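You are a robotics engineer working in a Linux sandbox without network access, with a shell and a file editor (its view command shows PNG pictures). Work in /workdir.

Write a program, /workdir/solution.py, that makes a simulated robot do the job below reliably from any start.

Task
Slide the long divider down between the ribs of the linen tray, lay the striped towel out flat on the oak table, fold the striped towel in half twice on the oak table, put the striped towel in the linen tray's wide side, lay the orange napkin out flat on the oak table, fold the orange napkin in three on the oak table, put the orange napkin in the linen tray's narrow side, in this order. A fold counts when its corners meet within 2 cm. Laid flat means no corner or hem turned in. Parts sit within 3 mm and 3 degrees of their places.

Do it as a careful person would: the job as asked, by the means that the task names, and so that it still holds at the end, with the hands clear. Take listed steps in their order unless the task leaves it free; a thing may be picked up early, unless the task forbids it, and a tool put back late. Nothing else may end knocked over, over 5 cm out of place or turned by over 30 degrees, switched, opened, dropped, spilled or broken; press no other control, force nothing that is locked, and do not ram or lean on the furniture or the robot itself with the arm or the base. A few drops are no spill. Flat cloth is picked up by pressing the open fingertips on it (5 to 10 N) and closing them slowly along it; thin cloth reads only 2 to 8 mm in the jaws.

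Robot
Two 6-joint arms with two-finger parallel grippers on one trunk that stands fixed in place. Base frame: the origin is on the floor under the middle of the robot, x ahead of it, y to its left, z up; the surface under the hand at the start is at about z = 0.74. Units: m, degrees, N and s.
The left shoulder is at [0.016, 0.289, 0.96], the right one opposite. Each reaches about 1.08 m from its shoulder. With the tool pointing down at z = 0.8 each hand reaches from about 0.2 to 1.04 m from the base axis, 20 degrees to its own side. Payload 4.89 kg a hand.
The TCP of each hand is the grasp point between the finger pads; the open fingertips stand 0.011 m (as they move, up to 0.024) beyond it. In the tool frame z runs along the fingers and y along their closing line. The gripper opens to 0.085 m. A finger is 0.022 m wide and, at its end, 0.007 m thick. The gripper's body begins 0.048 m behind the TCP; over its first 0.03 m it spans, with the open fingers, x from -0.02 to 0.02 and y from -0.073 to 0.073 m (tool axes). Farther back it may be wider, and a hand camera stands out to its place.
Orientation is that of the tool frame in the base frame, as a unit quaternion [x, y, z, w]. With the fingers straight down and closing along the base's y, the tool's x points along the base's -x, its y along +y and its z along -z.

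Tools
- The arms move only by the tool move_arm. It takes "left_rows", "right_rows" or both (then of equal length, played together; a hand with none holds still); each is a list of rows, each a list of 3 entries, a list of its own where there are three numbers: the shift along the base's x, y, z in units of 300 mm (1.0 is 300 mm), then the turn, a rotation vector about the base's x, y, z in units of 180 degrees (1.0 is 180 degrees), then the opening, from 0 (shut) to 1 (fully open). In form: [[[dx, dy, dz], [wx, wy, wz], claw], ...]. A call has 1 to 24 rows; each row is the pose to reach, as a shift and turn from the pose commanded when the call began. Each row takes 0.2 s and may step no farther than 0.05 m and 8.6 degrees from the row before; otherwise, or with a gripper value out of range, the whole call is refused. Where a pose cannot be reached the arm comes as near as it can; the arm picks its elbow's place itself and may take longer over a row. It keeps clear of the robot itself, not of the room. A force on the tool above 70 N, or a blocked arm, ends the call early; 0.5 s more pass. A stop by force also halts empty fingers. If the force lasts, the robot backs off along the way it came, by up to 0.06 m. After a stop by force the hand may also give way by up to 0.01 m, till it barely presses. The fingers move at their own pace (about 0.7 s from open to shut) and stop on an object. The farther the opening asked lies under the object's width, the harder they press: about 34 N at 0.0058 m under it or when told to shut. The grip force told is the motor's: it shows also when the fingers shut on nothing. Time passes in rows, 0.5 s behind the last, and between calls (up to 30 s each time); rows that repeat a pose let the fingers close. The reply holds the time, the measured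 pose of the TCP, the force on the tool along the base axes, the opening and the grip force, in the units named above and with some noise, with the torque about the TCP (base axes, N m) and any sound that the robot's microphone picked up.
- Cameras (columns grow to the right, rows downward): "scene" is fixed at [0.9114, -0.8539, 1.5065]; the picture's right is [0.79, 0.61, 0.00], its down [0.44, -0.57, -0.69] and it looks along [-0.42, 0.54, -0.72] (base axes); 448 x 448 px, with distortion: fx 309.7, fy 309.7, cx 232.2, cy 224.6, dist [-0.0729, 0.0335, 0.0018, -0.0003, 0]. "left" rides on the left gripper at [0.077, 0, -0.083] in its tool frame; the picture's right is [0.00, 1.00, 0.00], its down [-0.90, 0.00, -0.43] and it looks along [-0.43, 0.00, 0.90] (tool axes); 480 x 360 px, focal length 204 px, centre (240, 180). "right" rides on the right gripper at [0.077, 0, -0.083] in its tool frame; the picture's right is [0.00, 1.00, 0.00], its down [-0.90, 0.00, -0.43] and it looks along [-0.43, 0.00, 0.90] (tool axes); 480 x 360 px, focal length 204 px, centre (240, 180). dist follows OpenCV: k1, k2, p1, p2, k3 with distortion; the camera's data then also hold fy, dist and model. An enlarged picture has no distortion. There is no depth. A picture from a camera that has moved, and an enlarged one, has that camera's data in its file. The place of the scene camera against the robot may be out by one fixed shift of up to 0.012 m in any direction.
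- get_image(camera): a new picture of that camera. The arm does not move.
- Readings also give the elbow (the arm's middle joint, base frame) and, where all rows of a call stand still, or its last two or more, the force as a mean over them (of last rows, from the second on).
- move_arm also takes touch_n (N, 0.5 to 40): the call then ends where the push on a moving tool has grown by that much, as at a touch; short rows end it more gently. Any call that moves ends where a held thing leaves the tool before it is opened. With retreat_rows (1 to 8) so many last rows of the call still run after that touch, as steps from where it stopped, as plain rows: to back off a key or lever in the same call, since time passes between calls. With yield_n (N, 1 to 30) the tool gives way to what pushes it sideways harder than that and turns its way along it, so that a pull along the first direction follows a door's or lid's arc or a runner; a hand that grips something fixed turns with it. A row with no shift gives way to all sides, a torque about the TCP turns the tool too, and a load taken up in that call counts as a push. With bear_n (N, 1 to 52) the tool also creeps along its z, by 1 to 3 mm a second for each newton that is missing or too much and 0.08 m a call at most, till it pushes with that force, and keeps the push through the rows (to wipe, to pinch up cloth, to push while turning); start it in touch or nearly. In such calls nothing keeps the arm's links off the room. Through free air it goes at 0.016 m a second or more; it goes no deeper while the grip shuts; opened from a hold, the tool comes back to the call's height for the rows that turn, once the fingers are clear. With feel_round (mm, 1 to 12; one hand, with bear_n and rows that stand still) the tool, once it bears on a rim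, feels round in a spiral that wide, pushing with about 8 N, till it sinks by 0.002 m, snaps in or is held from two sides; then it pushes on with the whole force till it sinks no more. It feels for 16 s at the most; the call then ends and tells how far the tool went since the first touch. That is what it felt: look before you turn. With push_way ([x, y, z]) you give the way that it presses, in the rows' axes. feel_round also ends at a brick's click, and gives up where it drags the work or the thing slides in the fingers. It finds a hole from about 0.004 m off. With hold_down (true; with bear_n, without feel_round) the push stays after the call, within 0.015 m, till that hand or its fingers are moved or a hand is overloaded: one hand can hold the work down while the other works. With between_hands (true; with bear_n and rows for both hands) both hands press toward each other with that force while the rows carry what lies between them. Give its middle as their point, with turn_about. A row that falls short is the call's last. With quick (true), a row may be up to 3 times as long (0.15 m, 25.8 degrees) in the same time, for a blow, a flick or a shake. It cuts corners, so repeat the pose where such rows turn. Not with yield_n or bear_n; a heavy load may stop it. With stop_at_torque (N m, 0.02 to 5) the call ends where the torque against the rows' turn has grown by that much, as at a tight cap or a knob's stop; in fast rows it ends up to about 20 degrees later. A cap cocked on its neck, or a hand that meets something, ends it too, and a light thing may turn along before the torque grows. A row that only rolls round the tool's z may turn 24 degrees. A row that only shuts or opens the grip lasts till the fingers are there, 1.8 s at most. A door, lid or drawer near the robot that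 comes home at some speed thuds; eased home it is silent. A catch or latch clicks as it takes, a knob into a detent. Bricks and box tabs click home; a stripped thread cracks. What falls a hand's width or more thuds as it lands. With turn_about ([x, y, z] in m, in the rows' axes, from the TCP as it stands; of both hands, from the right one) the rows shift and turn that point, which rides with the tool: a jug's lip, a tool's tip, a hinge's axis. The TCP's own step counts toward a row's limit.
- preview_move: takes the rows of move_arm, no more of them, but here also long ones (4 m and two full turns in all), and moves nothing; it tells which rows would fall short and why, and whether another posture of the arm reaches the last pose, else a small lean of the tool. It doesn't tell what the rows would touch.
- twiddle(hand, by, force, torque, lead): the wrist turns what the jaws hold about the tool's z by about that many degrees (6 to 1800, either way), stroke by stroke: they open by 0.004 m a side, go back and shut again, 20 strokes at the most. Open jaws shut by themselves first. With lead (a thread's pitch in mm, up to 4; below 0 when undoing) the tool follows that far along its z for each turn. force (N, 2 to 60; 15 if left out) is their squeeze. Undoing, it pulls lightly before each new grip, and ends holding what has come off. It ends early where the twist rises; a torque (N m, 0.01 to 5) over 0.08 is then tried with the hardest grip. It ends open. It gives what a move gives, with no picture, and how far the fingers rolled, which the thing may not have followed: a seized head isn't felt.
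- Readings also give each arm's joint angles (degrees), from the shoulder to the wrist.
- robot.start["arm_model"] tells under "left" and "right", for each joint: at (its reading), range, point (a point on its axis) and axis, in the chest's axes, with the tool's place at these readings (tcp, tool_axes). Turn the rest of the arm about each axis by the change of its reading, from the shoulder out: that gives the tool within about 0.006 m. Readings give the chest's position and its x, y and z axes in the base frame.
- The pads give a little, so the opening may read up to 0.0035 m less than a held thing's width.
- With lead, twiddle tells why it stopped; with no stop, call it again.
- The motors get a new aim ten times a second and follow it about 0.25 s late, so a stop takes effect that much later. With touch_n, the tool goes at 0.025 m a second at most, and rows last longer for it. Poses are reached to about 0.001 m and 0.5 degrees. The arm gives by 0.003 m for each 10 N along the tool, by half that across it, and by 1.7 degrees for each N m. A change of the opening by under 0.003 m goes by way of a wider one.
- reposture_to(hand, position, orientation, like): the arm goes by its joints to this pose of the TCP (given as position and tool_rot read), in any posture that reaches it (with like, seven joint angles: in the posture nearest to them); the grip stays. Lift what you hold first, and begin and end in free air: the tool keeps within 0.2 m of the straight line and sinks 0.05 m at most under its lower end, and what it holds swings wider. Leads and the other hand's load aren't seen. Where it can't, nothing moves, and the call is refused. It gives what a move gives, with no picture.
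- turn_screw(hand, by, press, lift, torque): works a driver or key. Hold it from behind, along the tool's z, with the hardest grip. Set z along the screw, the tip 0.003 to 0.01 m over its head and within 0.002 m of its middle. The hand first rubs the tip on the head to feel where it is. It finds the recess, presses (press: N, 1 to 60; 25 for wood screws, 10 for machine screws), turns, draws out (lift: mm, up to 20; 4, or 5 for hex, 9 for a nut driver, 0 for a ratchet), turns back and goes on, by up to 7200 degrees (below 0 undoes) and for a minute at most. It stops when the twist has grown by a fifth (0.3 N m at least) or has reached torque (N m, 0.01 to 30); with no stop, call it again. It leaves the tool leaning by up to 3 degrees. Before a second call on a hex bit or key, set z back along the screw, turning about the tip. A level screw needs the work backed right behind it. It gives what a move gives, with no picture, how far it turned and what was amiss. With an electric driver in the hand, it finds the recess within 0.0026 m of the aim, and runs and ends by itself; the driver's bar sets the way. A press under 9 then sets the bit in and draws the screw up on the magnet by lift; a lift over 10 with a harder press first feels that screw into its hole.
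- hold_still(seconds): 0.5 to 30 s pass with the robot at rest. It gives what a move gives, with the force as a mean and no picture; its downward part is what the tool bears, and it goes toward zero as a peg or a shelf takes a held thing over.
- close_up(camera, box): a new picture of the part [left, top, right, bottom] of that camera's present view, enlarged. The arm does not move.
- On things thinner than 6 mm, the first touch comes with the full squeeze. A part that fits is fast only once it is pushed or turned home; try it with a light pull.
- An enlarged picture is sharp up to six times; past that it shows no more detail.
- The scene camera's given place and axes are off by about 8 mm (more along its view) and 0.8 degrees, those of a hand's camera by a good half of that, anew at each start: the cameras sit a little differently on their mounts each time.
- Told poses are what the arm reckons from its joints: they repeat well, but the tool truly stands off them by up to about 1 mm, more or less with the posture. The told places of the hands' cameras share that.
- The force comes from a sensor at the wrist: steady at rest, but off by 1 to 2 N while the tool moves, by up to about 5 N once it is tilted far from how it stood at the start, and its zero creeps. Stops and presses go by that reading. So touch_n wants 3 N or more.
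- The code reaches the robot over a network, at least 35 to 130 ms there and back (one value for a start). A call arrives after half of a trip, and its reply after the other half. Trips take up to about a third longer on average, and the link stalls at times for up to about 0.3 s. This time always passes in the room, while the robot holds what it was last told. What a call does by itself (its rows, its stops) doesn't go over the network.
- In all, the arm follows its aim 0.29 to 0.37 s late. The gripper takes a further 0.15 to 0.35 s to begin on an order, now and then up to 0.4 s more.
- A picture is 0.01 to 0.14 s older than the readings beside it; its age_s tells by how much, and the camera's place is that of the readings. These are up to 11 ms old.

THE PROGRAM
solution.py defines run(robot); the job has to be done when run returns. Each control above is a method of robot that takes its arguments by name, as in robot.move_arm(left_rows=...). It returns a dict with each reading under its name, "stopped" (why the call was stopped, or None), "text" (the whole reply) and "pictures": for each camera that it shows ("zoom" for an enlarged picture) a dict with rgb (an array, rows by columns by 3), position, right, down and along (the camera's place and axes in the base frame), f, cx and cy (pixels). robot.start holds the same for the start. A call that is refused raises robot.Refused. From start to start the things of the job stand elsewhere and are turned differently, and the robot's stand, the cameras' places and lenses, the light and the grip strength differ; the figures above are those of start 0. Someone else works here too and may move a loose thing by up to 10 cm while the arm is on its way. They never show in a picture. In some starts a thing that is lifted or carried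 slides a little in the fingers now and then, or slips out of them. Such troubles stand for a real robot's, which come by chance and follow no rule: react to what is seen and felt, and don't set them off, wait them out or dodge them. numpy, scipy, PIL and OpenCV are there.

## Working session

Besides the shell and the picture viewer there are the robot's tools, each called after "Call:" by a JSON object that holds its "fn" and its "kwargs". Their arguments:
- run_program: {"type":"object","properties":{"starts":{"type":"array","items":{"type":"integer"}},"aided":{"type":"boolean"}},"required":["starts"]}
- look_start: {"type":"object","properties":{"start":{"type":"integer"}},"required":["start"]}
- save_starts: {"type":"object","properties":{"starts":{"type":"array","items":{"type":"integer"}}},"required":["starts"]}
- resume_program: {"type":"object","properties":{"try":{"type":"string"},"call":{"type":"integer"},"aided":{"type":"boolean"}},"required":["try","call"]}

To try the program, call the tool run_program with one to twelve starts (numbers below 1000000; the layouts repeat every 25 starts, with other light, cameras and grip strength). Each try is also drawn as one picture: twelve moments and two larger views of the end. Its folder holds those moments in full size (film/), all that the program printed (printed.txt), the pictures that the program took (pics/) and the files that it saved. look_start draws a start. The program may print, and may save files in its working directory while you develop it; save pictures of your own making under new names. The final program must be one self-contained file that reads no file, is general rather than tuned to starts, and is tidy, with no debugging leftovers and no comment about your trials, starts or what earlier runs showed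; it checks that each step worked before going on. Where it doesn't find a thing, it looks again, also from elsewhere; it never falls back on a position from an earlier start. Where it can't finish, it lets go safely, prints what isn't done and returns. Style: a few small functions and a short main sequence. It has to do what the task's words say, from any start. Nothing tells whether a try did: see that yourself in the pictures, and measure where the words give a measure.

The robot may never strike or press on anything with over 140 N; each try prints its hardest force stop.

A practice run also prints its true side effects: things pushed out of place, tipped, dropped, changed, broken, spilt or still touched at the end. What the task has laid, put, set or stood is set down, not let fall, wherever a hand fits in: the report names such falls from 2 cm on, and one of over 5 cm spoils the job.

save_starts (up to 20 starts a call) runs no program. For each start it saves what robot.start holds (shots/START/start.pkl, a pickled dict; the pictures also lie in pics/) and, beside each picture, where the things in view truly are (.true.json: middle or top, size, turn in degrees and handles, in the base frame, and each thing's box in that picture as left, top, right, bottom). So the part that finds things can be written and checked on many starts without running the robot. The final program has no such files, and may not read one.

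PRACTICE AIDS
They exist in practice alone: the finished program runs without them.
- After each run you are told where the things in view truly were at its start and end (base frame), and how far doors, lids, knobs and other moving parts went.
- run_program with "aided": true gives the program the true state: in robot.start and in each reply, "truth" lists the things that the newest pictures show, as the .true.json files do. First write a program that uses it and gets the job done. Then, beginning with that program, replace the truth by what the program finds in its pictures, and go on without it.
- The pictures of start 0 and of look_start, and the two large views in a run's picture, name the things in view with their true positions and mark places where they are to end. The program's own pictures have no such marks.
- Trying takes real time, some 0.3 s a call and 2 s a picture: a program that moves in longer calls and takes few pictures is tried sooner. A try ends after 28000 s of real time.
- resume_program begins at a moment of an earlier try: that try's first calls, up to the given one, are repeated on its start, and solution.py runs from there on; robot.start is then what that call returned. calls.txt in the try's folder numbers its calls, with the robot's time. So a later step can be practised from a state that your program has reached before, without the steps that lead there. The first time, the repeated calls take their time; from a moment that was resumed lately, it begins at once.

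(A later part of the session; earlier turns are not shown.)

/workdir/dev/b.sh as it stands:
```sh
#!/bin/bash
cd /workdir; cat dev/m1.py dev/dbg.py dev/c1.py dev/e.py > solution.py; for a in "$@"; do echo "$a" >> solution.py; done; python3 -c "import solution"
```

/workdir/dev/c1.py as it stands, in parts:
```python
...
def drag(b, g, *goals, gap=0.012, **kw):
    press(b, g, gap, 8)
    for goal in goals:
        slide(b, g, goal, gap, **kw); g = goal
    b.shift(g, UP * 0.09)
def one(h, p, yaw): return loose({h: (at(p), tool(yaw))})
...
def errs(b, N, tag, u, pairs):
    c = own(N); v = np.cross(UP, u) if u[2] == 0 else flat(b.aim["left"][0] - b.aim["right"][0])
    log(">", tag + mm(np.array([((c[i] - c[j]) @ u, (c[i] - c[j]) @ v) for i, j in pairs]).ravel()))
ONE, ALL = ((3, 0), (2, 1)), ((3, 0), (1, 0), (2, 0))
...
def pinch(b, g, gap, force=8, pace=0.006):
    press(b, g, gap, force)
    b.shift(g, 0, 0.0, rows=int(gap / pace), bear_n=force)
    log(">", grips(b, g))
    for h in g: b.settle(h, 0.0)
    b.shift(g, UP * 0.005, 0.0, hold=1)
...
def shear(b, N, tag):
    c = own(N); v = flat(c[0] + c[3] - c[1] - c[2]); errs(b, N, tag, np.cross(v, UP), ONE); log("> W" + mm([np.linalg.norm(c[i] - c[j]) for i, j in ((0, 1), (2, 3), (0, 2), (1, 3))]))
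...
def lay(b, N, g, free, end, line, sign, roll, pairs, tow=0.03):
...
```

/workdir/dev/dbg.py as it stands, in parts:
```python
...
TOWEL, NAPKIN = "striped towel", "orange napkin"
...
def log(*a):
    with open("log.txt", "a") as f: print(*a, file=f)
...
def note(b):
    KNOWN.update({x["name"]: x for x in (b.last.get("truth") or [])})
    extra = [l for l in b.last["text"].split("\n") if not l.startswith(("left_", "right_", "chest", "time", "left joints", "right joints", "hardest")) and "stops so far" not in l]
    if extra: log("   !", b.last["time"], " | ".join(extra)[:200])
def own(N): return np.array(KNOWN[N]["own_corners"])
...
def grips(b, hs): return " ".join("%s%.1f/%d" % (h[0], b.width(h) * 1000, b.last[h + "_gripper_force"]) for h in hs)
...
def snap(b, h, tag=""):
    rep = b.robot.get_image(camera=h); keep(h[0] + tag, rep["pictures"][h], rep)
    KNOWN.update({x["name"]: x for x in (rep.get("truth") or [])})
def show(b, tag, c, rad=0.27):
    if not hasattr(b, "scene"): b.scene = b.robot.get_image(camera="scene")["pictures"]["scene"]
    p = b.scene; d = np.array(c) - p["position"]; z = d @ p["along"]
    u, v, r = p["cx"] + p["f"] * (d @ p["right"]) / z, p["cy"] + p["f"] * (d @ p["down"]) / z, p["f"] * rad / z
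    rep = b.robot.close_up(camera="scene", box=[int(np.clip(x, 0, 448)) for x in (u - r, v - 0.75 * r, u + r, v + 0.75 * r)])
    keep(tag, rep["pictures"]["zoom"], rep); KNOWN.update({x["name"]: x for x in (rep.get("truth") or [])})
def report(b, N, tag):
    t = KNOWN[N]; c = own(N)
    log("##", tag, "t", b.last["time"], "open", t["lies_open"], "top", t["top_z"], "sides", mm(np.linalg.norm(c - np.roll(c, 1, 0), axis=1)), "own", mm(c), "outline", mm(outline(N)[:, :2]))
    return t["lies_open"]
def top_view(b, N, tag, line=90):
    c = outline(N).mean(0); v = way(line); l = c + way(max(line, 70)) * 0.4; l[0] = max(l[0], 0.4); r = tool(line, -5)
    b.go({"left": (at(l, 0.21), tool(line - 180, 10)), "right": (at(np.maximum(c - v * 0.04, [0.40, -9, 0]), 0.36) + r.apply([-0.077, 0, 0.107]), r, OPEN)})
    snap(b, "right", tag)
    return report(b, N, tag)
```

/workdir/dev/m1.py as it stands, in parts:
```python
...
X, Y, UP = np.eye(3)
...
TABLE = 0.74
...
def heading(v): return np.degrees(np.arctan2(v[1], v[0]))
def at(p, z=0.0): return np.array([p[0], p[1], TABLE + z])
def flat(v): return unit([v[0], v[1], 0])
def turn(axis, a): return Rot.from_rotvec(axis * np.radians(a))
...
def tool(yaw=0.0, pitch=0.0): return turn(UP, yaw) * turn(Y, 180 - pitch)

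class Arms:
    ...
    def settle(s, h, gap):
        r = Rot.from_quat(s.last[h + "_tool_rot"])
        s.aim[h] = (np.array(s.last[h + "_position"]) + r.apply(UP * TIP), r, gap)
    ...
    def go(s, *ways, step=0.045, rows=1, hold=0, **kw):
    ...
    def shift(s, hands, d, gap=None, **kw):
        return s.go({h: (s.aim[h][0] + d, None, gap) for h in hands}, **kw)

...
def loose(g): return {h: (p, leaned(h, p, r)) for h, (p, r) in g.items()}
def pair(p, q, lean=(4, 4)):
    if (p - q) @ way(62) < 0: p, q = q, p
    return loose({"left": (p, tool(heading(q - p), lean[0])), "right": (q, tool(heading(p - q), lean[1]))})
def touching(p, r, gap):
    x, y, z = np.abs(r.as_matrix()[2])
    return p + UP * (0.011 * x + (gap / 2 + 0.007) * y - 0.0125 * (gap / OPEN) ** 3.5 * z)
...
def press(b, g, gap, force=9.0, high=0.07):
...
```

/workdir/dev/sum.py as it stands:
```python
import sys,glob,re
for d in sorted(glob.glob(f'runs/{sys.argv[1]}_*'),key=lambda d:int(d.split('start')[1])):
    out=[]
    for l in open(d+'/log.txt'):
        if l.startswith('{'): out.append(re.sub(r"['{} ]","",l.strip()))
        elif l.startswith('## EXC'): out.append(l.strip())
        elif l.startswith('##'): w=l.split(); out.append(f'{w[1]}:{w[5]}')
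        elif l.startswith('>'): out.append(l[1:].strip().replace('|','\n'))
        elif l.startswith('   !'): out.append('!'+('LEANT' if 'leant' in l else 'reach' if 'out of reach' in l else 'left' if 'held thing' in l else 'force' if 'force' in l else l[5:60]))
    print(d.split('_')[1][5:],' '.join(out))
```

```bash
cd /workdir; cat dev/e.py; echo ------; cat dev/e25.py; echo ------; cat dev/e20.py; echo -----; tail -60 runs/023_start0/solution.py
```

```text
def run(robot):
    b = Arms(robot); note(b); N = TOWEL; show(b, "s", [0.55, -0.3, 0.74]); shear(b, N, "S")
    for t in (0.08, 0.92, 0.5): across(b, N, t, 0.3, 0.008); top_view(b, N, "ac"); shear(b, N, "S")
    pull(b, N, X, 0.75); top_view(b, N, "far"); shear(b, N, "S")
    c = own(N); p, q = at(c[0] + c[3]) / 2, at(c[1] + c[2]) / 2; v = flat(p - q)
    g = pair(at(p - v * 0.022), at(q + v * 0.022)); pinch(b, g, 0.04); l1 = 122
    u = lay(b, N, g, 0.2, at([0.5, -0.12]) + way(32) * 0.1, l1, 1, 40, ONE)
    top_view(b, N, "fold1", 122); errs(b, N, "E1", u, ONE)
    c = own(N); p, q, _, _ = side(outline(N), u); free = c.mean(0) + u * abs((c[0] + c[1] - c[2] - c[3]) @ u) / 4
    g = pair(at(free + u * 0.022), at((p + q) / 2 - u * 0.028), (8, 4)); pinch(b, g, 0.085, 10); snap(b, "right", "p2"); snap(b, "left", "p2")
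    end = at([0.56, -0.2]); u = lay(b, N, g, 0.11, end, 90, -1, 40, ALL)
    top_view(b, N, "fold2"); errs(b, N, "E2", u, ALL); show(b, "f2", end, 0.16)
------
KEYS = [0.591, 0.653, 0.662, 0.657, 0.746, 0.608, 0.689, 0.633, 0.619, 0.73, 0.712, 0.593]
def variant(k): return dict(k=k, nap=int(k > 7), gap=[0.076, 0.085][k % 2], roll=[0, 25][k // 2 % 2], bite=[35, 50][k // 4 % 2])
def towel(b, V, tab, t, near):
    N = TOWEL; p, q, P, Q = side(outline(N), X); a = heading(P - Q) % 180 - 90; edge = tab[0] - 0.39
    b.go({"right": (at((P + Q) / 2, 0.15), tool(a))})
    drag(b, one("right", (P + Q) / 2 + way(a) * 0.022, a), one("right", [near + 0.16, tab[1] - 0.43], 0), gap=0.08); top_view(b, N, "towed")
    if not flatten(b, N, 0.447, near): return
    for k in range(4):
        S = skew(N); log("> S%d" % (S * 1000))
        if abs(S) < 0.0035 or k == 3: break
        c = own(N); p = c[3 if S < 0 else 2]; p = p + flat(c.mean(0) - p) * 0.035
        drag(b, one("right", p, 90), one("right", p + X * (abs(S) / 1.5), 90), hold=2); top_view(b, N, "sq")
    c = own(N); p, q = at(c[0] + c[3]) / 2, at(c[1] + c[2]) / 2; v = flat(p - q)
    g = pair(at(p - v * 0.022), at(q + v * 0.022)); pinch(b, g, 0.04)
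    l1 = 122; work = at([max(0.48, edge + 0.2), tab[1] - 0.34])
    u = lay(b, N, g, 0.2, work + way(l1 - 90) * 0.1, l1, 1, 0, ONE)
    top_view(b, N, "fold1", l1); errs(b, N, "E1", u, ONE)
    c = own(N); p, q, _, _ = side(outline(N), u); free = c.mean(0) + u * abs((c[0] + c[1] - c[2] - c[3]) @ u) / 4
    g = pair(at(free + u * 0.022), at((p + q) / 2 - u * 0.028), (8, 4)); pinch(b, g, V["gap"], 10); snap(b, "right", "p2"); snap(b, "left", "p2")
    end = at([0.6, tab[1] - 0.42]); u = lay(b, N, g, 0.11, end, 90, -1, V["roll"], ALL)
    top_view(b, N, "fold2"); errs(b, N, "E2", u, ALL); log("> top%d" % (1000 * (KNOWN[N]["top_z"] - TABLE))); show(b, "f2", end, 0.16)
    if np.ptp(own(N), axis=0).max() > 0.05: return
    g = inset(outline(N), u, 0, 0.025); mid, line, pose = frame(g); u = way(line + 90); roll = -V["bite"]; R = turn(way(line), roll); y, z = R.apply(-u), R.apply(-UP); gap = 0.06
    def jaw(d, up, gap): return {h: (p + y * (gap / 2 + 0.007) + z * 0.0125 * (gap / OPEN) ** 3.5, r, gap) for h, (p, r) in pose(mid + u * d, up + 0.002, line, roll).items()}
    b.go(jaw(0.03, 0.1, gap), jaw(0.03, 0.02, gap)); snap(b, "right", "b0"); snap(b, "left", "b0")
    b.go(jaw(0.02, 0.001, gap), jaw(-0.016, 0.001, gap), step=0.008); snap(b, "right", "b1"); snap(b, "left", "b1")
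    b.go(jaw(-0.018, 0.004, 0.03), jaw(-0.018, 0.006, 0.0), rows=4, hold=3); snap(b, "right", "b2"); snap(b, "left", "b2"); log("> B", grips(b, g))
    w = t["linen tray's wide side"]; yaw = w["yaw"] + 90; goal = at(w["top"]) - way(yaw) * 0.02; u = way(yaw + 90); p = goal - u * 0.13
    b.go(pose(mid, 0.05, line, roll), pose(mid + X * 0.04, 0.12, line, roll / 2), pose(mid + X * 0.04, 0.2, line), *(pose(mid + (p - mid) * s, 0.2, line + (yaw - line) * s, 0, (8, 6 + 10 * s)) for s in np.linspace(0, 1, 7)[1:]), step=0.03); show(b, "carry", at(goal, 0.11)); errs(b, N, "H", UP, ALL)
    b.go(*(pose(goal + u * d, z, yaw, 0, (8, 16)) for d, z in ((-0.12, 0.185), (-0.04, 0.13), (0.04, 0.05), (0.055, 0.02))), step=0.02)
    release(b, g, 0.025); tray_view(b, N, goal); errs(b, N, "E3", u, ALL)
def napkin(b, V, tab, t, near):
    N = NAPKIN; L = 0.277
    c = own(N); a = heading(c[2] - c[3]) + 90
    b.go({"left": (at([0.45, tab[1] + 0.15], 0.25), tool(-90)), "right": (at(c.mean(0) - X * 0.1, 0.15), tool(a))})
    drag(b, one("right", outline(N).mean(0) - way(a) * 0.015, a), one("right", [near + 0.14, tab[1] - 0.18], 0), gap=0.08); top_view(b, N, "towed")
    pull(b, N, X, near + 0.36); top_view(b, N, "pulled")
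    if not flatten(b, N, L, near): return
    p, q, P, Q = side(own(N), X); v = flat(p - q); u = flat(p + q - P - Q); log("> S%d" % (skew(N) * 1000))
    g = pair(at(p + (P - p) / 3 - v * 0.02), at(q + (Q - q) / 3 + v * 0.02)); pinch(b, g, 0.04); mid, _, pose = frame(g); R = L / 3 - 0.01; u = -u
    b.go(pose(mid, 0.012), pose(mid + u * R * 0.4, 0.044), pose(mid + u * R, 0.055), pose(mid + u * R * 1.6, 0.04), pose(mid + u * 2 * R, 0.01), step=0.015)
    release(b, g, shift=u * 0.02); top_view(b, N, "z"); errs(b, N, "Ez", u, ONE)
    w = t["linen tray's narrow side"]; yaw = w["yaw"] + 90; goal = at(w["top"])
    c = own(N); p, q = at((c[0] + c[3]) / 2), at((c[1] + c[2]) / 2); v = flat(p - q)
    r, r2, d = tool(heading(v) - 180), tool(yaw - 90), way(yaw)
    b.go({"right": (at([0.45, -0.55], 0.26), tool(90))}); r = tool(heading(v) - 90)
    g = {"left": (p + (q - p) * 4 / 15, r)}; pinch(b, g, V["gap"], 10); snap(b, "left", "end"); m = g["left"][0]
    b.go({"left": (at(m - v * 0.02, 0.12), r)}, {"left": (at(m - v * 0.05, 0.25), r)}, {"left": (at(goal - d * 0.17, 0.25), r2)}, step=0.03, hold=4); show(b, "carry", at(goal, 0.13)); log("> z" + mm(own(N)[:, 2] - TABLE - 0.25))
    b.go(*({"left": (at(goal + d * s, 0.005 + z), r2)} for s, z in ((-0.16, 0.18), (-0.08, 0.14), (0.04, 0.06), (0.075, 0.045), (0.05, 0.028), (0.025, 0.008))), step=0.015)
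    release(b, g, 0.04); tray_view(b, N, goal); c = own(N); p = at((c[0] + c[3]) / 2 - d * 0.014, 0.009)
    drag(b, {"left": (p, tool(yaw))}, {"left": (at(goal + d * 0.13, 0.009), tool(yaw))}, gap=0.04); tray_view(b, N, goal); errs(b, N, "E3", way(yaw + 90), ONE)
def run(robot):
    b = Arms(robot); note(b); t = dict(KNOWN); tab = np.array(t["oak table"]["top"])
    V = variant(KEYS.index(t["linen tray"]["centre"][0])); log(V)
    (napkin if V["nap"] else towel)(b, V, tab, t, max(0.3, tab[0] - 0.38))
------
KEYS = [0.657, 0.619, 0.73, 0.593, 0.633, 0.653, 0.746, 0.591, 0.662, 0.704, 0.712, 0.663]
def variant(k): return dict(k=k, nap=int(k in (1, 3, 9, 10, 11)), gap=[0.075, 0.06][k // 2 % 2], d=[0.03, 0.04][k % 2], arc=[0.035, 0.055][k // 2 % 2], two=int(k in (1, 10)))
def pull(b, N, far):
    g = inset(outline(N), X, 0.014, 0.03); span = np.linalg.norm(g["left"][0] - g["right"][0]); m = at([far - 0.014, own(N)[:, 1].mean()])
    drag(b, g, pair(m + Y * span / 2, m - Y * span / 2))
def comb(b, N, edge, s):
    p, q, P, Q = side(outline(N), -X); a = heading(p - q) % 180 - 90; y = (p + q)[1] / 2
    b.go({"right": (at([0.6, -0.55], 0.25), tool(90))})
    drag(b, one("left", (p + q) / 2 + way(a) * s, a), one("left", [edge + 0.004, y], 0), one("left", [edge + 0.03, y], 0), gap=0.08, hold=2)
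    show(b, "over", at([edge, y])); report(b, N, "over"); b.go({"left": (at([0.45, y + 0.15], 0.12), tool(-90))})
def towel(b, V, tab, t):
    N = TOWEL; p, q, P, Q = side(outline(N), X); a = heading(P - Q) % 180 - 90; edge = tab[0] - 0.39
    b.go({"right": (at((P + Q) / 2, 0.15), tool(a))})
    drag(b, one("right", (P + Q) / 2 + way(a) * 0.022, a), one("right", [0.42, tab[1] - 0.42], 0), gap=0.08); show(b, "towed", [0.5, tab[1] - 0.42, 0.74])
    comb(b, N, edge, 0.055); pull(b, N, max(0.71, edge + 0.475))
    if top_view(b, N, "flat") < 0.96: return
    c = own(N); p, q = at(c[0] + c[3]) / 2, at(c[1] + c[2]) / 2; v = flat(p - q); errs(b, N, "S", np.cross(v, UP), ONE)
    g = pair(at(p - v * 0.022), at(q + v * 0.022)); pinch(b, g, 0.04); log("> P" + mm((own(N) - c)[[0, 3, 1, 2], 0]))
    l1 = 122; work = at([max(0.48, edge + 0.2), tab[1] - 0.34])
    u = lay(b, N, g, 0.2, work + way(l1 - 90) * 0.1, l1, ONE)
    top_view(b, N, "fold1", l1); errs(b, N, "E1", u, ONE)
    c = own(N); p, q, _, _ = side(outline(N), u); free = c.mean(0) + u * abs((c[0] + c[1] - c[2] - c[3]) @ u) / 4
    g = pair(at(free + u * 0.022), at((p + q) / 2 - u * 0.022), (8, 4)); pinch(b, g, V["gap"], 9, (0.06, 0.045)[V["gap"] < 0.07:]); log("> P" + mm((own(N) - c) @ way(l1)))
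    u = lay(b, N, g, 0.11, work + way(-50) * 0.05, 40, ALL)
    top_view(b, N, "fold2", 40); errs(b, N, "E2", u, ALL)
    g = inset(outline(N), u, V["d"] - 0.0225, 0.025, lean=(8, 4)); pinch(b, g, 0.045, 6); snap(b, "right", "crease"); snap(b, "left", "crease")
    w = t["linen tray's wide side"]; yaw = w["yaw"] + 90; goal = at(w["top"]) - way(yaw) * 0.02
    there, u = into(b, N, g, 0.125, goal, yaw); errs(b, N, "H", UP, ALL)
    b.go(there(-0.12, 0.18), there(-0.11, 0.15), there(-0.04, 0.12), there(0.04, 0.04), there(0.055, 0.018), step=0.02)
    release(b, g, 0.025); tray_view(b, N, goal); errs(b, N, "E3", u, ALL)
def napkin(b, V, tab, t):
    N = NAPKIN; L = 0.265; edge = tab[0] - 0.39
    c = own(N); a = heading(c[2] - c[3]) + 90; x = max(0.42, edge + 0.1)
    b.go({"left": (at([0.45, tab[1] + 0.15], 0.25), tool(-90)), "right": (at(c.mean(0) - X * 0.1, 0.15), tool(a))})
    drag(b, one("right", outline(N).mean(0) - way(a) * 0.015, a), one("right", [x, tab[1] - 0.22], 0), gap=0.08); top_view(b, N, "towed")
    pull(b, N, x + 0.2); top_view(b, N, "pulled"); c = own(N)
    if np.linalg.norm(c - np.roll(c, 1, 0), axis=1).min() < 0.255:
        comb(b, N, edge, 0.045); pull(b, N, max(0.6, edge + 0.3))
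        if top_view(b, N, "flat") < 0.96: return
    p, q, P, Q = side(own(N), X); v = flat(p - q); u = flat(p + q - P - Q)
    g = pair(at(P + (p - P) / 3 - v * 0.02), at(Q + (q - Q) / 3 + v * 0.02)); pinch(b, g, 0.04); mid, _, pose = frame(g); R = L / 3 - 0.02
    b.go(pose(mid, 0.012), pose(mid + u * R * 0.4, V["arc"] * 0.8), pose(mid + u * R, V["arc"]), pose(mid + u * R * 1.6, V["arc"] * 0.8), pose(mid + u * 2 * R, 0.01), step=0.015); log(">", grips(b, g))
    release(b, g, shift=u * 0.02); top_view(b, N, "z")
    def off(tag): log(">", tag + mm(np.linalg.norm(own(N)[:, None, :2] - outline(N)[None, :, :2], axis=2).min(1)))
    off("Ez"); w = t["linen tray's narrow side"]; yaw = w["yaw"] + 90; goal = at(w["top"])
    p, q, P, Q = side(outline(N), Y); p, q = at((p + q) / 2), at((P + Q) / 2); v = flat(p - q)
    if V["two"]:
        g = pair(p - v * 0.025, q + v * 0.025); pinch(b, g, 0.06, 9, (0.045,)); snap(b, "right", "ends"); snap(b, "left", "ends")
        there, u = into(b, N, g, 0.04, goal, yaw); b.go(there(0, 0.05), there(0, 0.017), step=0.02); gap = 0.066
    else:
        r, r2, d = tool(heading(v) - 90), tool(yaw - 90), way(yaw)
        b.go({"right": (at([0.45, -0.55], 0.26), tool(90))})
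        g = {"left": (p - v * 0.048, r)}; pinch(b, g, 0.07, 9, (0.058, 0.045)); snap(b, "left", "end")
        b.go({"left": (at(p - v * 0.08, 0.12), r)}, {"left": (at(p - v * 0.1, 0.27), r)}, {"left": (at(goal - d * 0.16, 0.27), r2)}, step=0.03, hold=4); show(b, "carry", at(goal, 0.13)); log(">", grips(b, g))
        b.go(*({"left": (at(goal + d * s, 0.005 + z), r2)} for s, z in ((-0.16, 0.2), (-0.1, 0.17), (0.04, 0.03), (0.08, 0.012))), step=0.02); gap = 0.075
    release(b, g, gap); tray_view(b, N, goal); off("E3")
def run(robot):
    b = Arms(robot); note(b); t = dict(KNOWN)
    V = variant(KEYS.index(t["linen tray"]["centre"][0])); log(V)
    (napkin if V["nap"] else towel)(b, V, np.array(t["oak table"]["top"]), t)
-----
def errs(b, N, tag, u, pairs):
    c = own(N); v = np.cross(UP, u) if u[2] == 0 else flat(b.aim["left"][0] - b.aim["right"][0])
    log(">", tag + mm(np.array([((c[i] - c[j]) @ u, (c[i] - c[j]) @ v) for i, j in pairs]).ravel()))
ONE, ALL = ((3, 0), (2, 1)), ((3, 0), (1, 0), (2, 0))
def lay(b, N, g, free, end, line, pairs):
    mid, line0, pose = frame(g); u = way(line - 90); p = end - u * (free + 0.07)
    b.go(pose(mid, 0.012), pose(mid, free * 0.6), pose(mid, free + 0.02), pose((mid + p) / 2, free + 0.04, (line + line0) / 2), pose(p, free + 0.035, line), step=0.03, hold=5)
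    show(b, "hang", at(p, 0.11)); log(">", grips(b, g)); errs(b, N, "H", UP, pairs); log("hangz", own(N)[:, 2] - TABLE)
    b.go(pose(p + u * 0.01, free + 0.02, line), pose(p + u * 0.09, free - 0.02, line), pose(end - u * 0.04, 0.035, line), pose(end, 0.008, line), step=0.02)
    release(b, g, shift=u * 0.02)
    return u
def into(b, N, g, free, goal, yaw):
    mid, line0, pose = frame(g); span = np.linalg.norm(g["left"][0] - g["right"][0]); u = way(yaw - 90); v = way(yaw)
    def there(d, z, c=goal, v=v, lean=(8, 16)): return pair(at(c + u * d + v * span / 2, z), at(c + u * d - v * span / 2, z), lean)
    b.go(pose(mid, 0.012), pose(mid, free * 0.6), pose(mid, free + 0.08), step=0.03); d = -0.1 if free > 0.1 else 0
    b.go(*(there(d * t, free + 0.08, mid + (goal - mid) * t, way(line0 + (yaw - line0) * t), (8, 6 + 10 * t)) for t in np.linspace(0, 1, 7)[1:]), step=0.03); log(">", grips(b, g)); show(b, "carry", at(goal, 0.11))
    return there, u
def tray_view(b, N, goal):
    r = tool(0, -5)
    b.go({"left": (at(goal, 0.34) + r.apply([-0.077, 0, 0.107]), r, OPEN), "right": (at([0.45, -0.25], 0.24), tool(30))}); snap(b, "left", "tray"); report(b, N, "tray")
def pinch2(b, g, gap, force=8, pace=0.006):
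    press(b, g, gap, force)
    b.shift(g, 0, 0.0, rows=int(gap / pace), bear_n=force)
    log("> f" + "/".join(str(round(b.force(h)[2])) for h in g), grips(b, g))
    for h in g: b.settle(h, 0.0)
    b.shift(g, UP * 0.005, 0.0, hold=1)
def pull(b, N, far):
    g = inset(outline(N), X, 0.014, 0.03); span = np.linalg.norm(g["left"][0] - g["right"][0]); m = at([far - 0.014, own(N)[:, 1].mean()])
    drag(b, g, pair(m + Y * span / 2, m - Y * span / 2))
def comb(b, N, edge, s):
    p, q, P, Q = side(outline(N), -X); a = heading(p - q) % 180 - 90; y = (p + q)[1] / 2; m = (p + q) / 2 + way(a) * s
    b.go({"right": (at([0.6, -0.55], 0.25), tool(90)), "left": (at([0.5, y + 0.3], 0.2), tool(-90))})
    lean = np.interp(np.hypot(edge - 0.06, y + 0.42), [0.14, 0.26], [24, 0]); r = tool(-180, lean)
    drag(b, {"left": (at(m), leaned("left", at(m), tool(a - 180)))}, {"left": (at([edge + 0.1, y]), tool(-180, lean * 0.5))}, {"left": (at([edge + 0.004, y]), r)}, {"left": (at([edge + 0.03, y]), r)}, gap=0.08)
    show(b, "over", at([edge, y])); report(b, N, "over"); b.go({"left": (at([0.45, y + 0.15], 0.12), tool(-90))})
KEYS = [0.591, 0.653, 0.662, 0.657, 0.746, 0.619, 0.73, 0.712, 0.593, 0.689, 0.608, 0.633]
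def variant(k): return dict(k=k, gap=[0.04, 0.04, 0.07, 0.078, 0.085, 0.074][k % 6], bear=[0, 1, 1, 1, 1, 0][k % 6], d=[0.04, 0.046][k // 6])
def run(robot):
    b = Arms(robot); note(b); t = dict(KNOWN); tab = np.array(t["oak table"]["top"])
    V = variant(KEYS.index(t["linen tray"]["centre"][0])); log(V)
    N = TOWEL; p, q, P, Q = side(outline(N), X); a = heading(P - Q) % 180 - 90; edge = tab[0] - 0.39
    b.go({"right": (at((P + Q) / 2, 0.15), tool(a))})
    drag(b, one("right", (P + Q) / 2 + way(a) * 0.022, a), one("right", [0.42, tab[1] - 0.42], 0), gap=0.08); show(b, "towed", [0.5, tab[1] - 0.42, 0.74])
    comb(b, N, edge, 0.055); pull(b, N, max(0.71, edge + 0.475))
    if top_view(b, N, "flat") < 0.96: return
    c = own(N); p, q = at(c[0] + c[3]) / 2, at(c[1] + c[2]) / 2; v = flat(p - q); errs(b, N, "S", np.cross(v, UP), ONE)
    g = pair(at(p - v * 0.022), at(q + v * 0.022)); (pinch2 if V["bear"] else pinch)(b, g, 0.04)
    l1 = 122; work = at([max(0.48, edge + 0.2), tab[1] - 0.34])
    u = lay(b, N, g, 0.2, work + way(l1 - 90) * 0.1, l1, ONE)
    top_view(b, N, "fold1", l1); errs(b, N, "E1", u, ONE)
    c = own(N); p, q, _, _ = side(outline(N), u); free = c.mean(0) + u * abs((c[0] + c[1] - c[2] - c[3]) @ u) / 4
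    g = pair(at(free + u * 0.022), at((p + q) / 2 - u * 0.022), (8, 4)); (pinch2 if V["bear"] else pinch)(b, g, V["gap"]); log("> P" + mm((own(N) - c) @ way(l1))); snap(b, "right", "p2"); snap(b, "left", "p2")
    u = lay(b, N, g, 0.145 - V["gap"] / 2, work + way(-50) * 0.05, 40, ALL)
    top_view(b, N, "fold2", 40); errs(b, N, "E2", u, ALL); show(b, "f2", work, 0.16)
    if np.ptp(own(N), axis=0).max() > 0.05: return
    g = inset(outline(N), u, V["d"] - 0.0225, 0.025, lean=(8, 4)); pinch2(b, g, 0.045); snap(b, "right", "crease"); snap(b, "left", "crease")
    w = t["linen tray's wide side"]; yaw = w["yaw"] + 90; goal = at(w["top"]) - way(yaw) * 0.02
    there, u = into(b, N, g, 0.125, goal, yaw); errs(b, N, "H", UP, ALL)
    b.go(there(-0.12, 0.18), there(-0.11, 0.15), there(-0.04, 0.12), there(0.04, 0.04), there(0.055, 0.018), step=0.02)
    release(b, g, 0.025); tray_view(b, N, goal); errs(b, N, "E3", u, ALL)
```

View /workdir/start0/pics/000_scene.png

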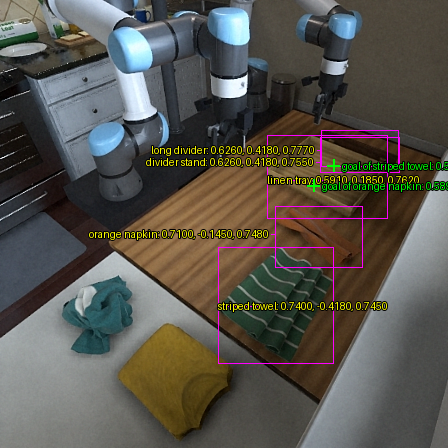

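```bash
cd /workdir; cat dev/lay.py; python3 dev/lay.py; cat dev/mont.py dev/crop.py; ls runs/026_start2
```

```text
import json,glob,numpy as np
def truth(s):
    T={}
    for f in glob.glob(f'shots/{s}/pics/*.true.json'):
        d=json.load(open(f))
        for t in (d if isinstance(d,list) else d.get('things',d)): T[t['name']]=t
    return T
if __name__=="__main__":
  for s in range(25):
    T=truth(s); tb=np.array(T['oak table']['top'][:2]); r=lambda n:np.round((np.array(T[n]['centre'][:2])-tb)*1000).astype(int).tolist()
    c=np.array(T['striped towel']['own_corners']); n=np.array(T['orange napkin']['own_corners'])
    h=lambda v:round(np.degrees(np.arctan2(v[1],v[0])))
    print(s,tb.tolist(),'tray',T['linen tray']['centre'][0],r('linen tray'),T['linen tray']['yaw'],'tw',r('striped towel'),h(c[3]-c[2])-90,np.round(np.linalg.norm(c-np.roll(c,1,0),axis=1)*1000).astype(int).tolist(),'np',r('orange napkin'),h(n[2]-n[3]),np.round(np.linalg.norm(n-np.roll(n,1,0),axis=1)*1000).astype(int).tolist())
0 [0.58, 0.02] tray 0.591 [11, 165] -92.0 tw [160, -438] 4 [171, 283, 201, 287] np [130, -165] -14 [102, 255, 127, 265]
1 [0.63, 0.07] tray 0.653 [23, 172] -90.0 tw [149, -454] 1 [171, 284, 201, 287] np [211, -165] 28 [92, 262, 128, 263]
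2 [0.63, 0.22] tray 0.662 [32, 162] -88.0 tw [200, -440] 7 [171, 285, 203, 286] np [219, -174] -6 [92, 261, 129, 261]
3 [0.63, 0.12] tray 0.657 [27, 159] -91.0 tw [210, -444] 2 [169, 285, 203, 285] np [171, -142] 20 [82, 261, 128, 263]
4 [0.73, 0.07] tray 0.746 [16, 170] -91.0 tw [200, -449] 1 [170, 283, 202, 285] np [169, -163] -4 [90, 261, 128, 264]
5 [0.58, 0.12] tray 0.619 [39, 174] -88.0 tw [159, -443] 1 [169, 286, 208, 286] np [216, -152] -10 [91, 260, 128, 262]
6 [0.68, 0.17] tray 0.73 [50, 160] -86.0 tw [144, -454] 3 [167, 285, 202, 285] np [159, -173] 27 [93, 263, 130, 263]
7 [0.68, 0.07] tray 0.711 [31, 156] -96.0 tw [154, -438] 4 [170, 282, 202, 287] np [162, -185] 16 [91, 259, 127, 263]
8 [0.63, 0.07] tray 0.687 [57, 157] -91.0 tw [204, -447] 0 [171, 284, 201, 286] np [169, -178] 16 [93, 261, 128, 263]
9 [0.68, 0.22] tray 0.712 [32, 160] -92.0 tw [206, -447] 4 [168, 286, 202, 287] np [150, -154] 21 [99, 257, 125, 263]
10 [0.58, 0.07] tray 0.605 [25, 159] -92.0 tw [190, -449] 9 [171, 284, 203, 287] np [130, -196] 11 [92, 261, 128, 263]
11 [0.58, 0.17] tray 0.593 [13, 167] -91.0 tw [197, -452] 3 [167, 286, 203, 286] np [144, -196] 1 [92, 261, 130, 262]
12 [0.63, 0.12] tray 0.663 [33, 166] -87.0 tw [200, -440] 5 [171, 286, 200, 287] np [237, -165] 1 [98, 257, 132, 263]
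13 [0.63, 0.02] tray 0.689 [59, 174] -90.0 tw [197, -444] 2 [170, 284, 201, 287] np [223, -197] 7 [90, 261, 129, 262]
14 [0.68, 0.12] tray 0.704 [24, 164] -87.0 tw [199, -447] 7 [169, 283, 202, 285] np [189, -166] 19 [92, 261, 129, 263]
15 [0.68, 0.12] tray 0.715 [35, 168] -93.0 tw [169, -451] 2 [170, 283, 202, 286] np [155, -200] 15 [93, 262, 128, 263]
16 [0.58, 0.07] tray 0.608 [28, 167] -93.0 tw [110, -454] 2 [170, 284, 201, 286] np [140, -209] 12 [93, 262, 128, 262]
17 [0.63, 0.02] tray 0.67 [40, 163] -89.0 tw [204, -441] 2 [170, 284, 201, 286] np [209, -172] 13 [94, 260, 130, 263]
18 [0.63, 0.12] tray 0.676 [46, 171] -90.0 tw [220, -439] 2 [170, 284, 201, 286] np [190, -158] -4 [91, 262, 129, 263]
19 [0.58, 0.12] tray 0.596 [16, 163] -95.0 tw [170, -447] 7 [168, 285, 202, 286] np [169, -169] -17 [92, 260, 128, 263]
20 [0.58, 0.12] tray 0.618 [38, 153] -89.0 tw [159, -439] 3 [172, 283, 202, 286] np [176, -175] -3 [93, 262, 128, 263]
21 [0.63, 0.07] tray 0.677 [47, 157] -90.0 tw [110, -447] 5 [171, 284, 202, 285] np [180, -145] 1 [98, 256, 130, 263]
22 [0.58, 0.12] tray 0.605 [25, 167] -89.0 tw [137, -451] 7 [166, 284, 203, 287] np [180, -179] -11 [92, 261, 129, 263]
23 [0.58, 0.17] tray 0.633 [53, 169] -91.0 tw [156, -441] 5 [171, 283, 202, 286] np [213, -177] 22 [97, 263, 129, 263]
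24 [0.58, 0.07] tray 0.629 [49, 172] -88.0 tw [163, -448] -2 [171, 284, 202, 286] np [210, -153] -8 [90, 260, 129, 262]
import sys,glob,os
from PIL import Image, ImageDraw
out=sys.argv[1]; cols=int(sys.argv[2]); fs=sys.argv[3:]
ims=[Image.open(f).convert('RGB') for f in fs]
sc=float(os.environ.get('SC',1))
ims=[i.resize((int(i.width*sc),int(i.height*sc)),Image.LANCZOS) for i in ims]
w=max(i.width for i in ims);h=max(i.height for i in ims)
M=Image.new('RGB',(w*cols,h*((len(ims)+cols-1)//cols)))
for k,(i,f) in enumerate(zip(ims,fs)):
    ImageDraw.Draw(i).text((2,2),'/'.join(f.replace('/pics','').split('/')[-2:]),fill=(255,255,0))
    M.paste(i,(w*(k%cols),h*(k//cols)))
M.save(out)
import sys,cv2,numpy as np,os
out,cols=sys.argv[1],int(sys.argv[2]); x0,y0,x1,y1=map(int,os.environ.get('BOX','80,0,420,230').split(',')); sc=float(os.environ.get('SC',1))
ims=[]
for f in sys.argv[3:]:
    a=cv2.resize(cv2.imread(f)[y0:y1,x0:x1],None,fx=sc,fy=sc,interpolation=cv2.INTER_CUBIC)
    cv2.putText(a,f.replace('runs/','').replace('start','').replace('.png',''),(2,11),0,0.4,(0,255,255),1); ims.append(a)
while len(ims)%cols: ims.append(ims[0]*0)
cv2.imwrite(out,np.vstack([np.hstack(ims[i:i+cols]) for i in range(0,len(ims),cols)]))
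calls.txt
film
film.png
log.txt
pics
printed.txt
s00_s.pkl
s00_s.png
s01_rac.pkl
s01_rac.png
s02_rac.pkl
s02_rac.png
s03_rac.pkl
s03_rac.png
s04_rfar.pkl
s04_rfar.png
s05_hang.pkl
s05_hang.png
s06_laid.pkl
s06_laid.png
s07_towed.pkl
s07_towed.png
s08_rfold1.pkl
s08_rfold1.png
s09_rp2.pkl
s09_rp2.png
s10_lp2.pkl
s10_lp2.png
s11_hang.pkl
s11_hang.png
s12_laid.pkl
s12_laid.png
s13_towed.pkl
s13_towed.png
s14_rfold2.pkl
s14_rfold2.png
s15_f2.pkl
s15_f2.png
solution.py
```

```bash
cd /workdir; cp dev/e.py dev/e26.py; cat >> dev/c1.py <<'EOF'
def rolled(d, roll, s=1): return turn(np.cross(d, UP), roll) * tool(heading(d) + 90 * s)
def gather(b, h, p, r, gap, to, force=8):
    g = {h: (at(p), r)}; press(b, g, gap, force)
    b.shift(g, 0, to, rows=int((gap - to) / 0.005), hold=2, bear_n=force); b.settle(h, to)
    b.shift(g, UP * 0.07, step=0.025)
def bite(b, h, p, d, s, roll=45, gap=0.056, depth=0.030):
    r = rolled(d, roll, s); z = touching(at(p), r, gap)[2] - TABLE + 0.002
    b.go({h: (at(p - d * 0.01, z + 0.05), r, gap)}, {h: (at(p - d * 0.005, z + 0.01),)}); b.go({h: (at(p + d * 0.003, z),)}, {h: (at(p + d * depth, z),)}, step=0.01); snap(b, h, "in")
    b.shift([h], 0, 0.0, rows=5, hold=4); snap(b, h, "bit"); log("> B", grips(b, [h]))
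    return z
def spin(b, h, p, q, a0, a1):
    drag(b, one(h, p, a0), *(one(h, p + (q - p) * t, a0 + (a1 - a0) * t) for t in np.linspace(0, 1, 2 + int(abs(a1 - a0) / 8))[1:]), gap=0.08)
EOF
cat > dev/e.py <<'EOF'
def run(robot):
    b = Arms(robot); note(b); N = TOWEL; show(b, "s", [0.55, -0.2, 0.74]); shear(b, N, "S"); ty = 0.22
    c = own(N); a = heading(c[2] + c[3] - c[0] - c[1])
    spin(b, "right", c.mean(0), at([0.46, ty - 0.33]), a + 90, 125 - 90); top_view(b, N, "spun", 35); shear(b, N, "S")
    c = own(N); p, q = at(c[0] + c[1]) / 2, at(c[3] + c[2]) / 2; v = flat(p - q)
    g = pair(at(p - v * 0.022), at(q + v * 0.022)); pinch(b, g, 0.04); LONG = ((1, 0), (2, 3))
    u = lay(b, N, g, 0.125, at([0.55, ty - 0.35]), 90, 1, 40, LONG, tow=0.001)
    top_view(b, N, "fold1", 0); errs(b, N, "E1", u, LONG)
    c = own(N); q = at(c[3] + c[2]) / 2; d = flat(c[0] + c[1] - c[2] - c[3]); u = np.cross(d, UP); p = q + u * 0.056
    gather(b, "right", p + d * 0.018, tool(heading(d)), 0.08, 0.05); show(b, "tun", at(p), 0.12); report(b, N, "tun"); errs(b, N, "G", u, LONG)
    z = bite(b, "right", p, d, -1); show(b, "bit", at(p), 0.12)
    L = 0.448; e = 0.025
    b.go(*({"right": (at(p + d * s, z), rolled(d, roll, -1))} for s, z, roll in ((0.05, 0.06, 35), (0.11, 0.13, 15), (0.22, 0.165, -10))), step=0.025); show(b, "top", at(p + d * 0.22, 0.08), 0.2)
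    b.go(*({"right": (at(p + d * s, z), rolled(d, roll, -1))} for s, z, roll in ((0.32, 0.13, -30), (0.39, 0.06, -45), (L - e, 0.016, -45))), step=0.025); show(b, "down", at(p + d * 0.34), 0.16); snap(b, "right", "down"); errs(b, N, "D", d, ALL)
    n = rolled(d, -45, -1).apply(Y); n = n * np.sign(n[2])
    b.shift(["right"], n * 0.012, 0.024, rows=3, hold=2); b.shift(["right"], d * 0.045 + UP * 0.005, step=0.012); b.shift(["right"], UP * 0.09)
    top_view(b, N, "fold2", 0); errs(b, N, "E2", d, ALL); show(b, "f2", at(p + d * 0.34), 0.16)
EOF
dev/b.sh
```

```text
(no output)
```

Call:
{"fn": "resume_program", "kwargs": {"try": "023_start2", "call": 29, "aided": true}}

```text
start 2: the program ran to its end; ended at 131 s after 58 calls; force stops 0; side effects: none; picture: runs/027_start2/film.png
truly, at the start (base frame, m): linen tray middle [0.662, 0.382, 0.762], turned -88.0 degrees; long divider middle [0.684, 0.641, 0.777], turned 2.0 degrees; striped towel middle [0.83, -0.22, 0.745], its own corners [[0.747, -0.079, 0.741], [0.749, -0.364, 0.741], [0.952, -0.356, 0.741], [0.918, -0.072, 0.741]], 48% lying open; oak table top [0.63, 0.22, 0.74], turned -90.0 degrees; linen tray's wide side top [0.66, 0.453, 0.745], turned -88.0 degrees; orange napkin middle [0.849, 0.046, 0.744], its own corners [[0.712, 0.045, 0.741], [0.965, -0.018, 0.741], [0.994, 0.108, 0.741], [0.734, 0.134, 0.741]], 52% lying open; linen tray's narrow side top [0.665, 0.281, 0.745], turned -88.0 degrees; divider stand middle [0.684, 0.641, 0.755], turned 2.0 degrees
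truly, at the end (base frame, m): linen tray middle [0.662, 0.382, 0.762], turned -88.0 degrees; long divider middle [0.684, 0.641, 0.777], turned 2.0 degrees; striped towel middle [0.48, -0.138, 0.749], its own corners [[0.427, -0.375, 0.742], [0.436, -0.267, 0.741], [0.426, 0.063, 0.741], [0.424, 0.065, 0.742]], 46% lying open; oak table top [0.63, 0.22, 0.74], turned -90.0 degrees; linen tray's wide side top [0.66, 0.453, 0.745], turned -88.0 degrees; orange napkin middle [0.849, 0.046, 0.744], its own corners [[0.712, 0.045, 0.741], [0.965, -0.018, 0.741], [0.994, 0.108, 0.741], [0.734, 0.134, 0.741]], 52% lying open; linen tray's narrow side top [0.665, 0.281, 0.745], turned -88.0 degrees
```

```bash
cd /workdir; python3 dev/sum.py 027; SC=0.62 python3 dev/mont.py pics/m027.png 5 runs/027_start2/s*.png
```

```text
2 S[449,-18,447,-10] W[296,288,543,527] !left spun:0.81 S[443,-53,263,-57] W[290,294,485,418] l2.3/19 r2.3/19 H[5,102,0,-7] z27 L[9,108,1,-2] T[8,108,1,-2] fold1:0.46 E1[9,108,2,-2] !left tun:0.46 G[-11,-108,-2,2] !reach B r0.0/15 !reach D[-440,4,-108,11,-438,6] fold2:0.46 E2[-440,4,-108,11,-438,6]
```

View /workdir/pics/m027.png

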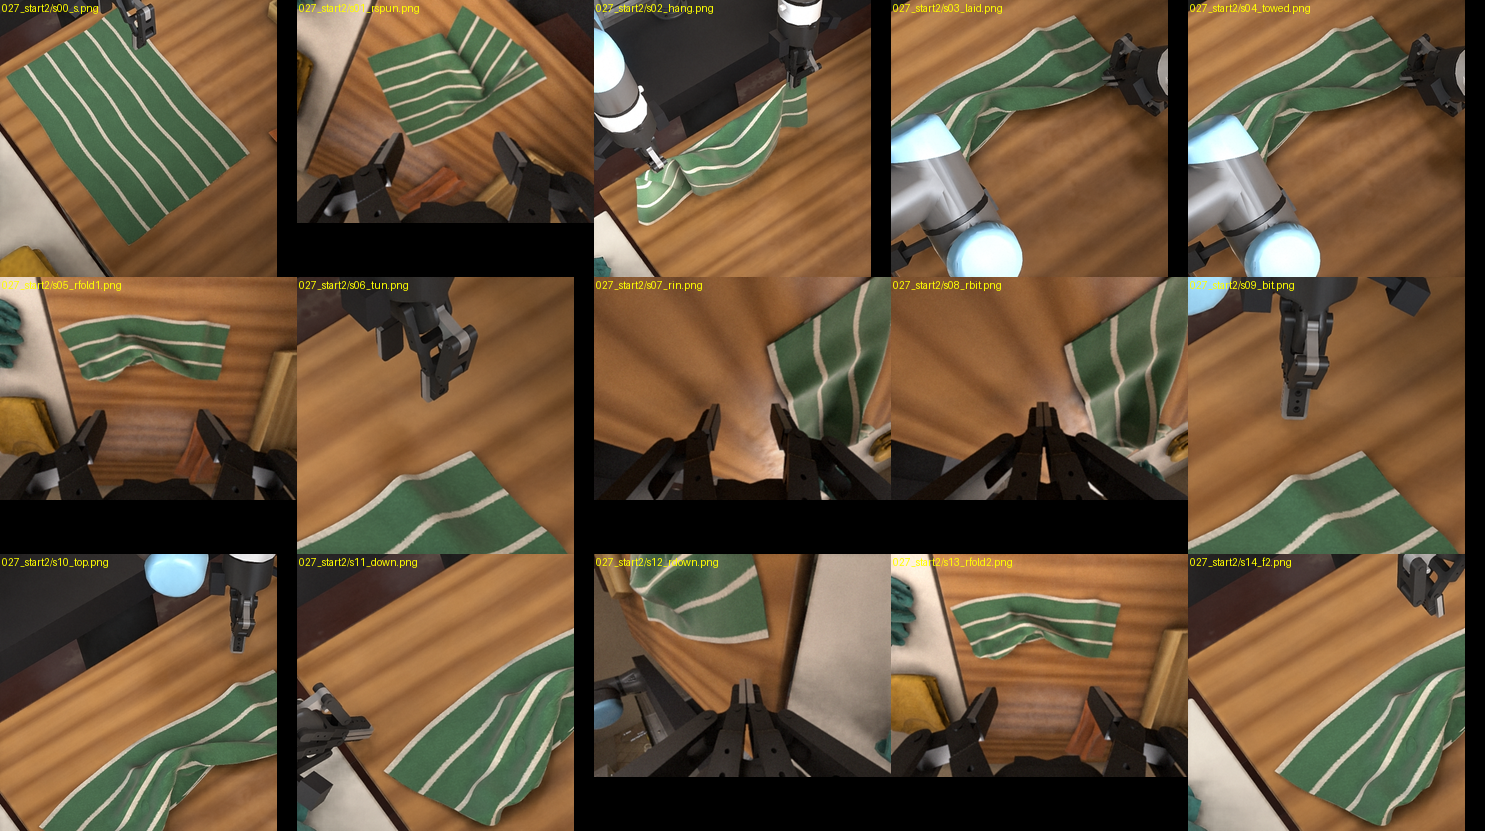

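```bash
cd /workdir; grep '^##' runs/027_start2/log.txt | cut -c1-260 | head -3;  grep '^##' runs/026_start2/log.txt | cut -c1-260 | tail -4
```

```text
## spun t 63.2 open 0.81 top 0.776 sides [447,290,269,294] own [[299,67,748],[299,-223,741],[531,-359,741],[704,-121,741]] outline [[299,-223],[531,-359],[704,-121],[299,67]]
## fold1 t 94.2 open 0.46 top 0.794 sides [440,108,330,3] own [[427,-375,742],[436,-267,741],[426,63,741],[424,65,742]] outline [[427,-375],[559,-320],[571,58],[424,65]]
## tun t 107.7 open 0.46 top 0.794 sides [440,108,330,3] own [[427,-375,742],[436,-267,741],[426,63,741],[424,65,742]] outline [[427,-375],[559,-320],[571,58],[424,65]]
## ac t 86.3 open 1.0 top 0.743 sides [446,295,444,293] own [[266,-24,743],[260,-319,741],[703,-343,741],[711,-50,741]] outline [[260,-319],[703,-343],[711,-50],[266,-24]]
## far t 99.1 open 1.0 top 0.743 sides [450,292,448,291] own [[298,-26,743],[300,-318,741],[748,-330,741],[748,-39,741]] outline [[298,-26],[300,-318],[748,-330],[748,-39]]
## fold1 t 131.6 open 0.53 top 0.755 sides [12,294,8,292] own [[328,-47,745],[486,-295,743],[489,-302,741],[338,-52,741]] outline [[328,-47],[489,-302],[679,-187],[523,60]]
## fold2 t 161.9 open 0.28 top 0.767 sides [15,25,38,48] own [[663,-318,741],[677,-297,744],[709,-276,741],[671,-305,742]] outline [[537,-90],[531,-302],[709,-276],[671,-80]]
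```

```bash
cd /workdir; python3 - <<'EOF'
s=open('dev/e.py').read()
old=s[s.index('    spin(b'):s.index('top_view(b, N, "spun"')]
new='''    v = flat(c[0] - c[2]); p, q = at(c[0] - v * 0.035), at(c[2] + v * 0.035)
    def two(a): return loose({"left": (q + turn(UP, a).apply(p - q), tool(-30 + a)), "right": (q, tool(120 + a))})
    drag(b, *(two(a) for a in (0, -7, -14, -21, -28)), gap=0.04); '''
s=s.replace(old,new).replace('g = pair(at(p - v * 0.022), at(q + v * 0.022));','g = loose({"left": (at(p - v * 0.022), tool(heading(-v), 4)), "right": (at(q + v * 0.022), tool(heading(v), 4))});')
open('dev/e.py','w').write(s)
EOF
dev/b.sh
```

```text
(no output)
```

Call:
{"fn": "resume_program", "kwargs": {"try": "023_start2", "call": 29, "aided": true}}

```text
start 2: the program ran to its end; ended at 131 s after 55 calls; force stops 0; side effects: none; picture: runs/028_start2/film.png
truly, at the start (base frame, m): linen tray middle [0.662, 0.382, 0.762], turned -88.0 degrees; long divider middle [0.684, 0.641, 0.777], turned 2.0 degrees; striped towel middle [0.83, -0.22, 0.745], its own corners [[0.747, -0.079, 0.741], [0.749, -0.364, 0.741], [0.952, -0.356, 0.741], [0.918, -0.072, 0.741]], 48% lying open; oak table top [0.63, 0.22, 0.74], turned -90.0 degrees; linen tray's wide side top [0.66, 0.453, 0.745], turned -88.0 degrees; orange napkin middle [0.849, 0.046, 0.744], its own corners [[0.712, 0.045, 0.741], [0.965, -0.018, 0.741], [0.994, 0.108, 0.741], [0.734, 0.134, 0.741]], 52% lying open; linen tray's narrow side top [0.665, 0.281, 0.745], turned -88.0 degrees; divider stand middle [0.684, 0.641, 0.755], turned 2.0 degrees
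truly, at the end (base frame, m): linen tray middle [0.662, 0.382, 0.762], turned -88.0 degrees; long divider middle [0.684, 0.641, 0.777], turned 2.0 degrees; striped towel middle [0.485, -0.133, 0.743], its own corners [[0.422, 0.097, 0.741], [0.42, 0.09, 0.743], [0.416, -0.353, 0.743], [0.417, -0.349, 0.741]], 53% lying open; oak table top [0.63, 0.22, 0.74], turned -90.0 degrees; linen tray's wide side top [0.66, 0.453, 0.745], turned -88.0 degrees; orange napkin middle [0.849, 0.046, 0.744], its own corners [[0.712, 0.045, 0.741], [0.965, -0.018, 0.741], [0.994, 0.108, 0.741], [0.734, 0.134, 0.741]], 52% lying open; linen tray's narrow side top [0.665, 0.281, 0.745], turned -88.0 degrees
```

```bash
cd /workdir; python3 dev/sum.py 028; SC=0.62 python3 dev/mont.py pics/m028.png 5 runs/028_start2/s*.png
```

```text
2 S[449,-18,447,-10] W[296,288,543,527] spun:1.0 S[438,-22,447,-16] W[296,290,541,521] l2.3/20 r2.3/20 H[-2,-6,0,-1] z25 L[-2,-7,-1,-3] T[-3,-7,-2,-3] fold1:0.52 E1[-3,-7,-2,-3] !left tun:0.53 G[-2,-7,-2,-4] B r0.0/16 D[-446,4,-7,2,-450,4] fold2:0.53 E2[-446,4,-7,2,-450,4]
```

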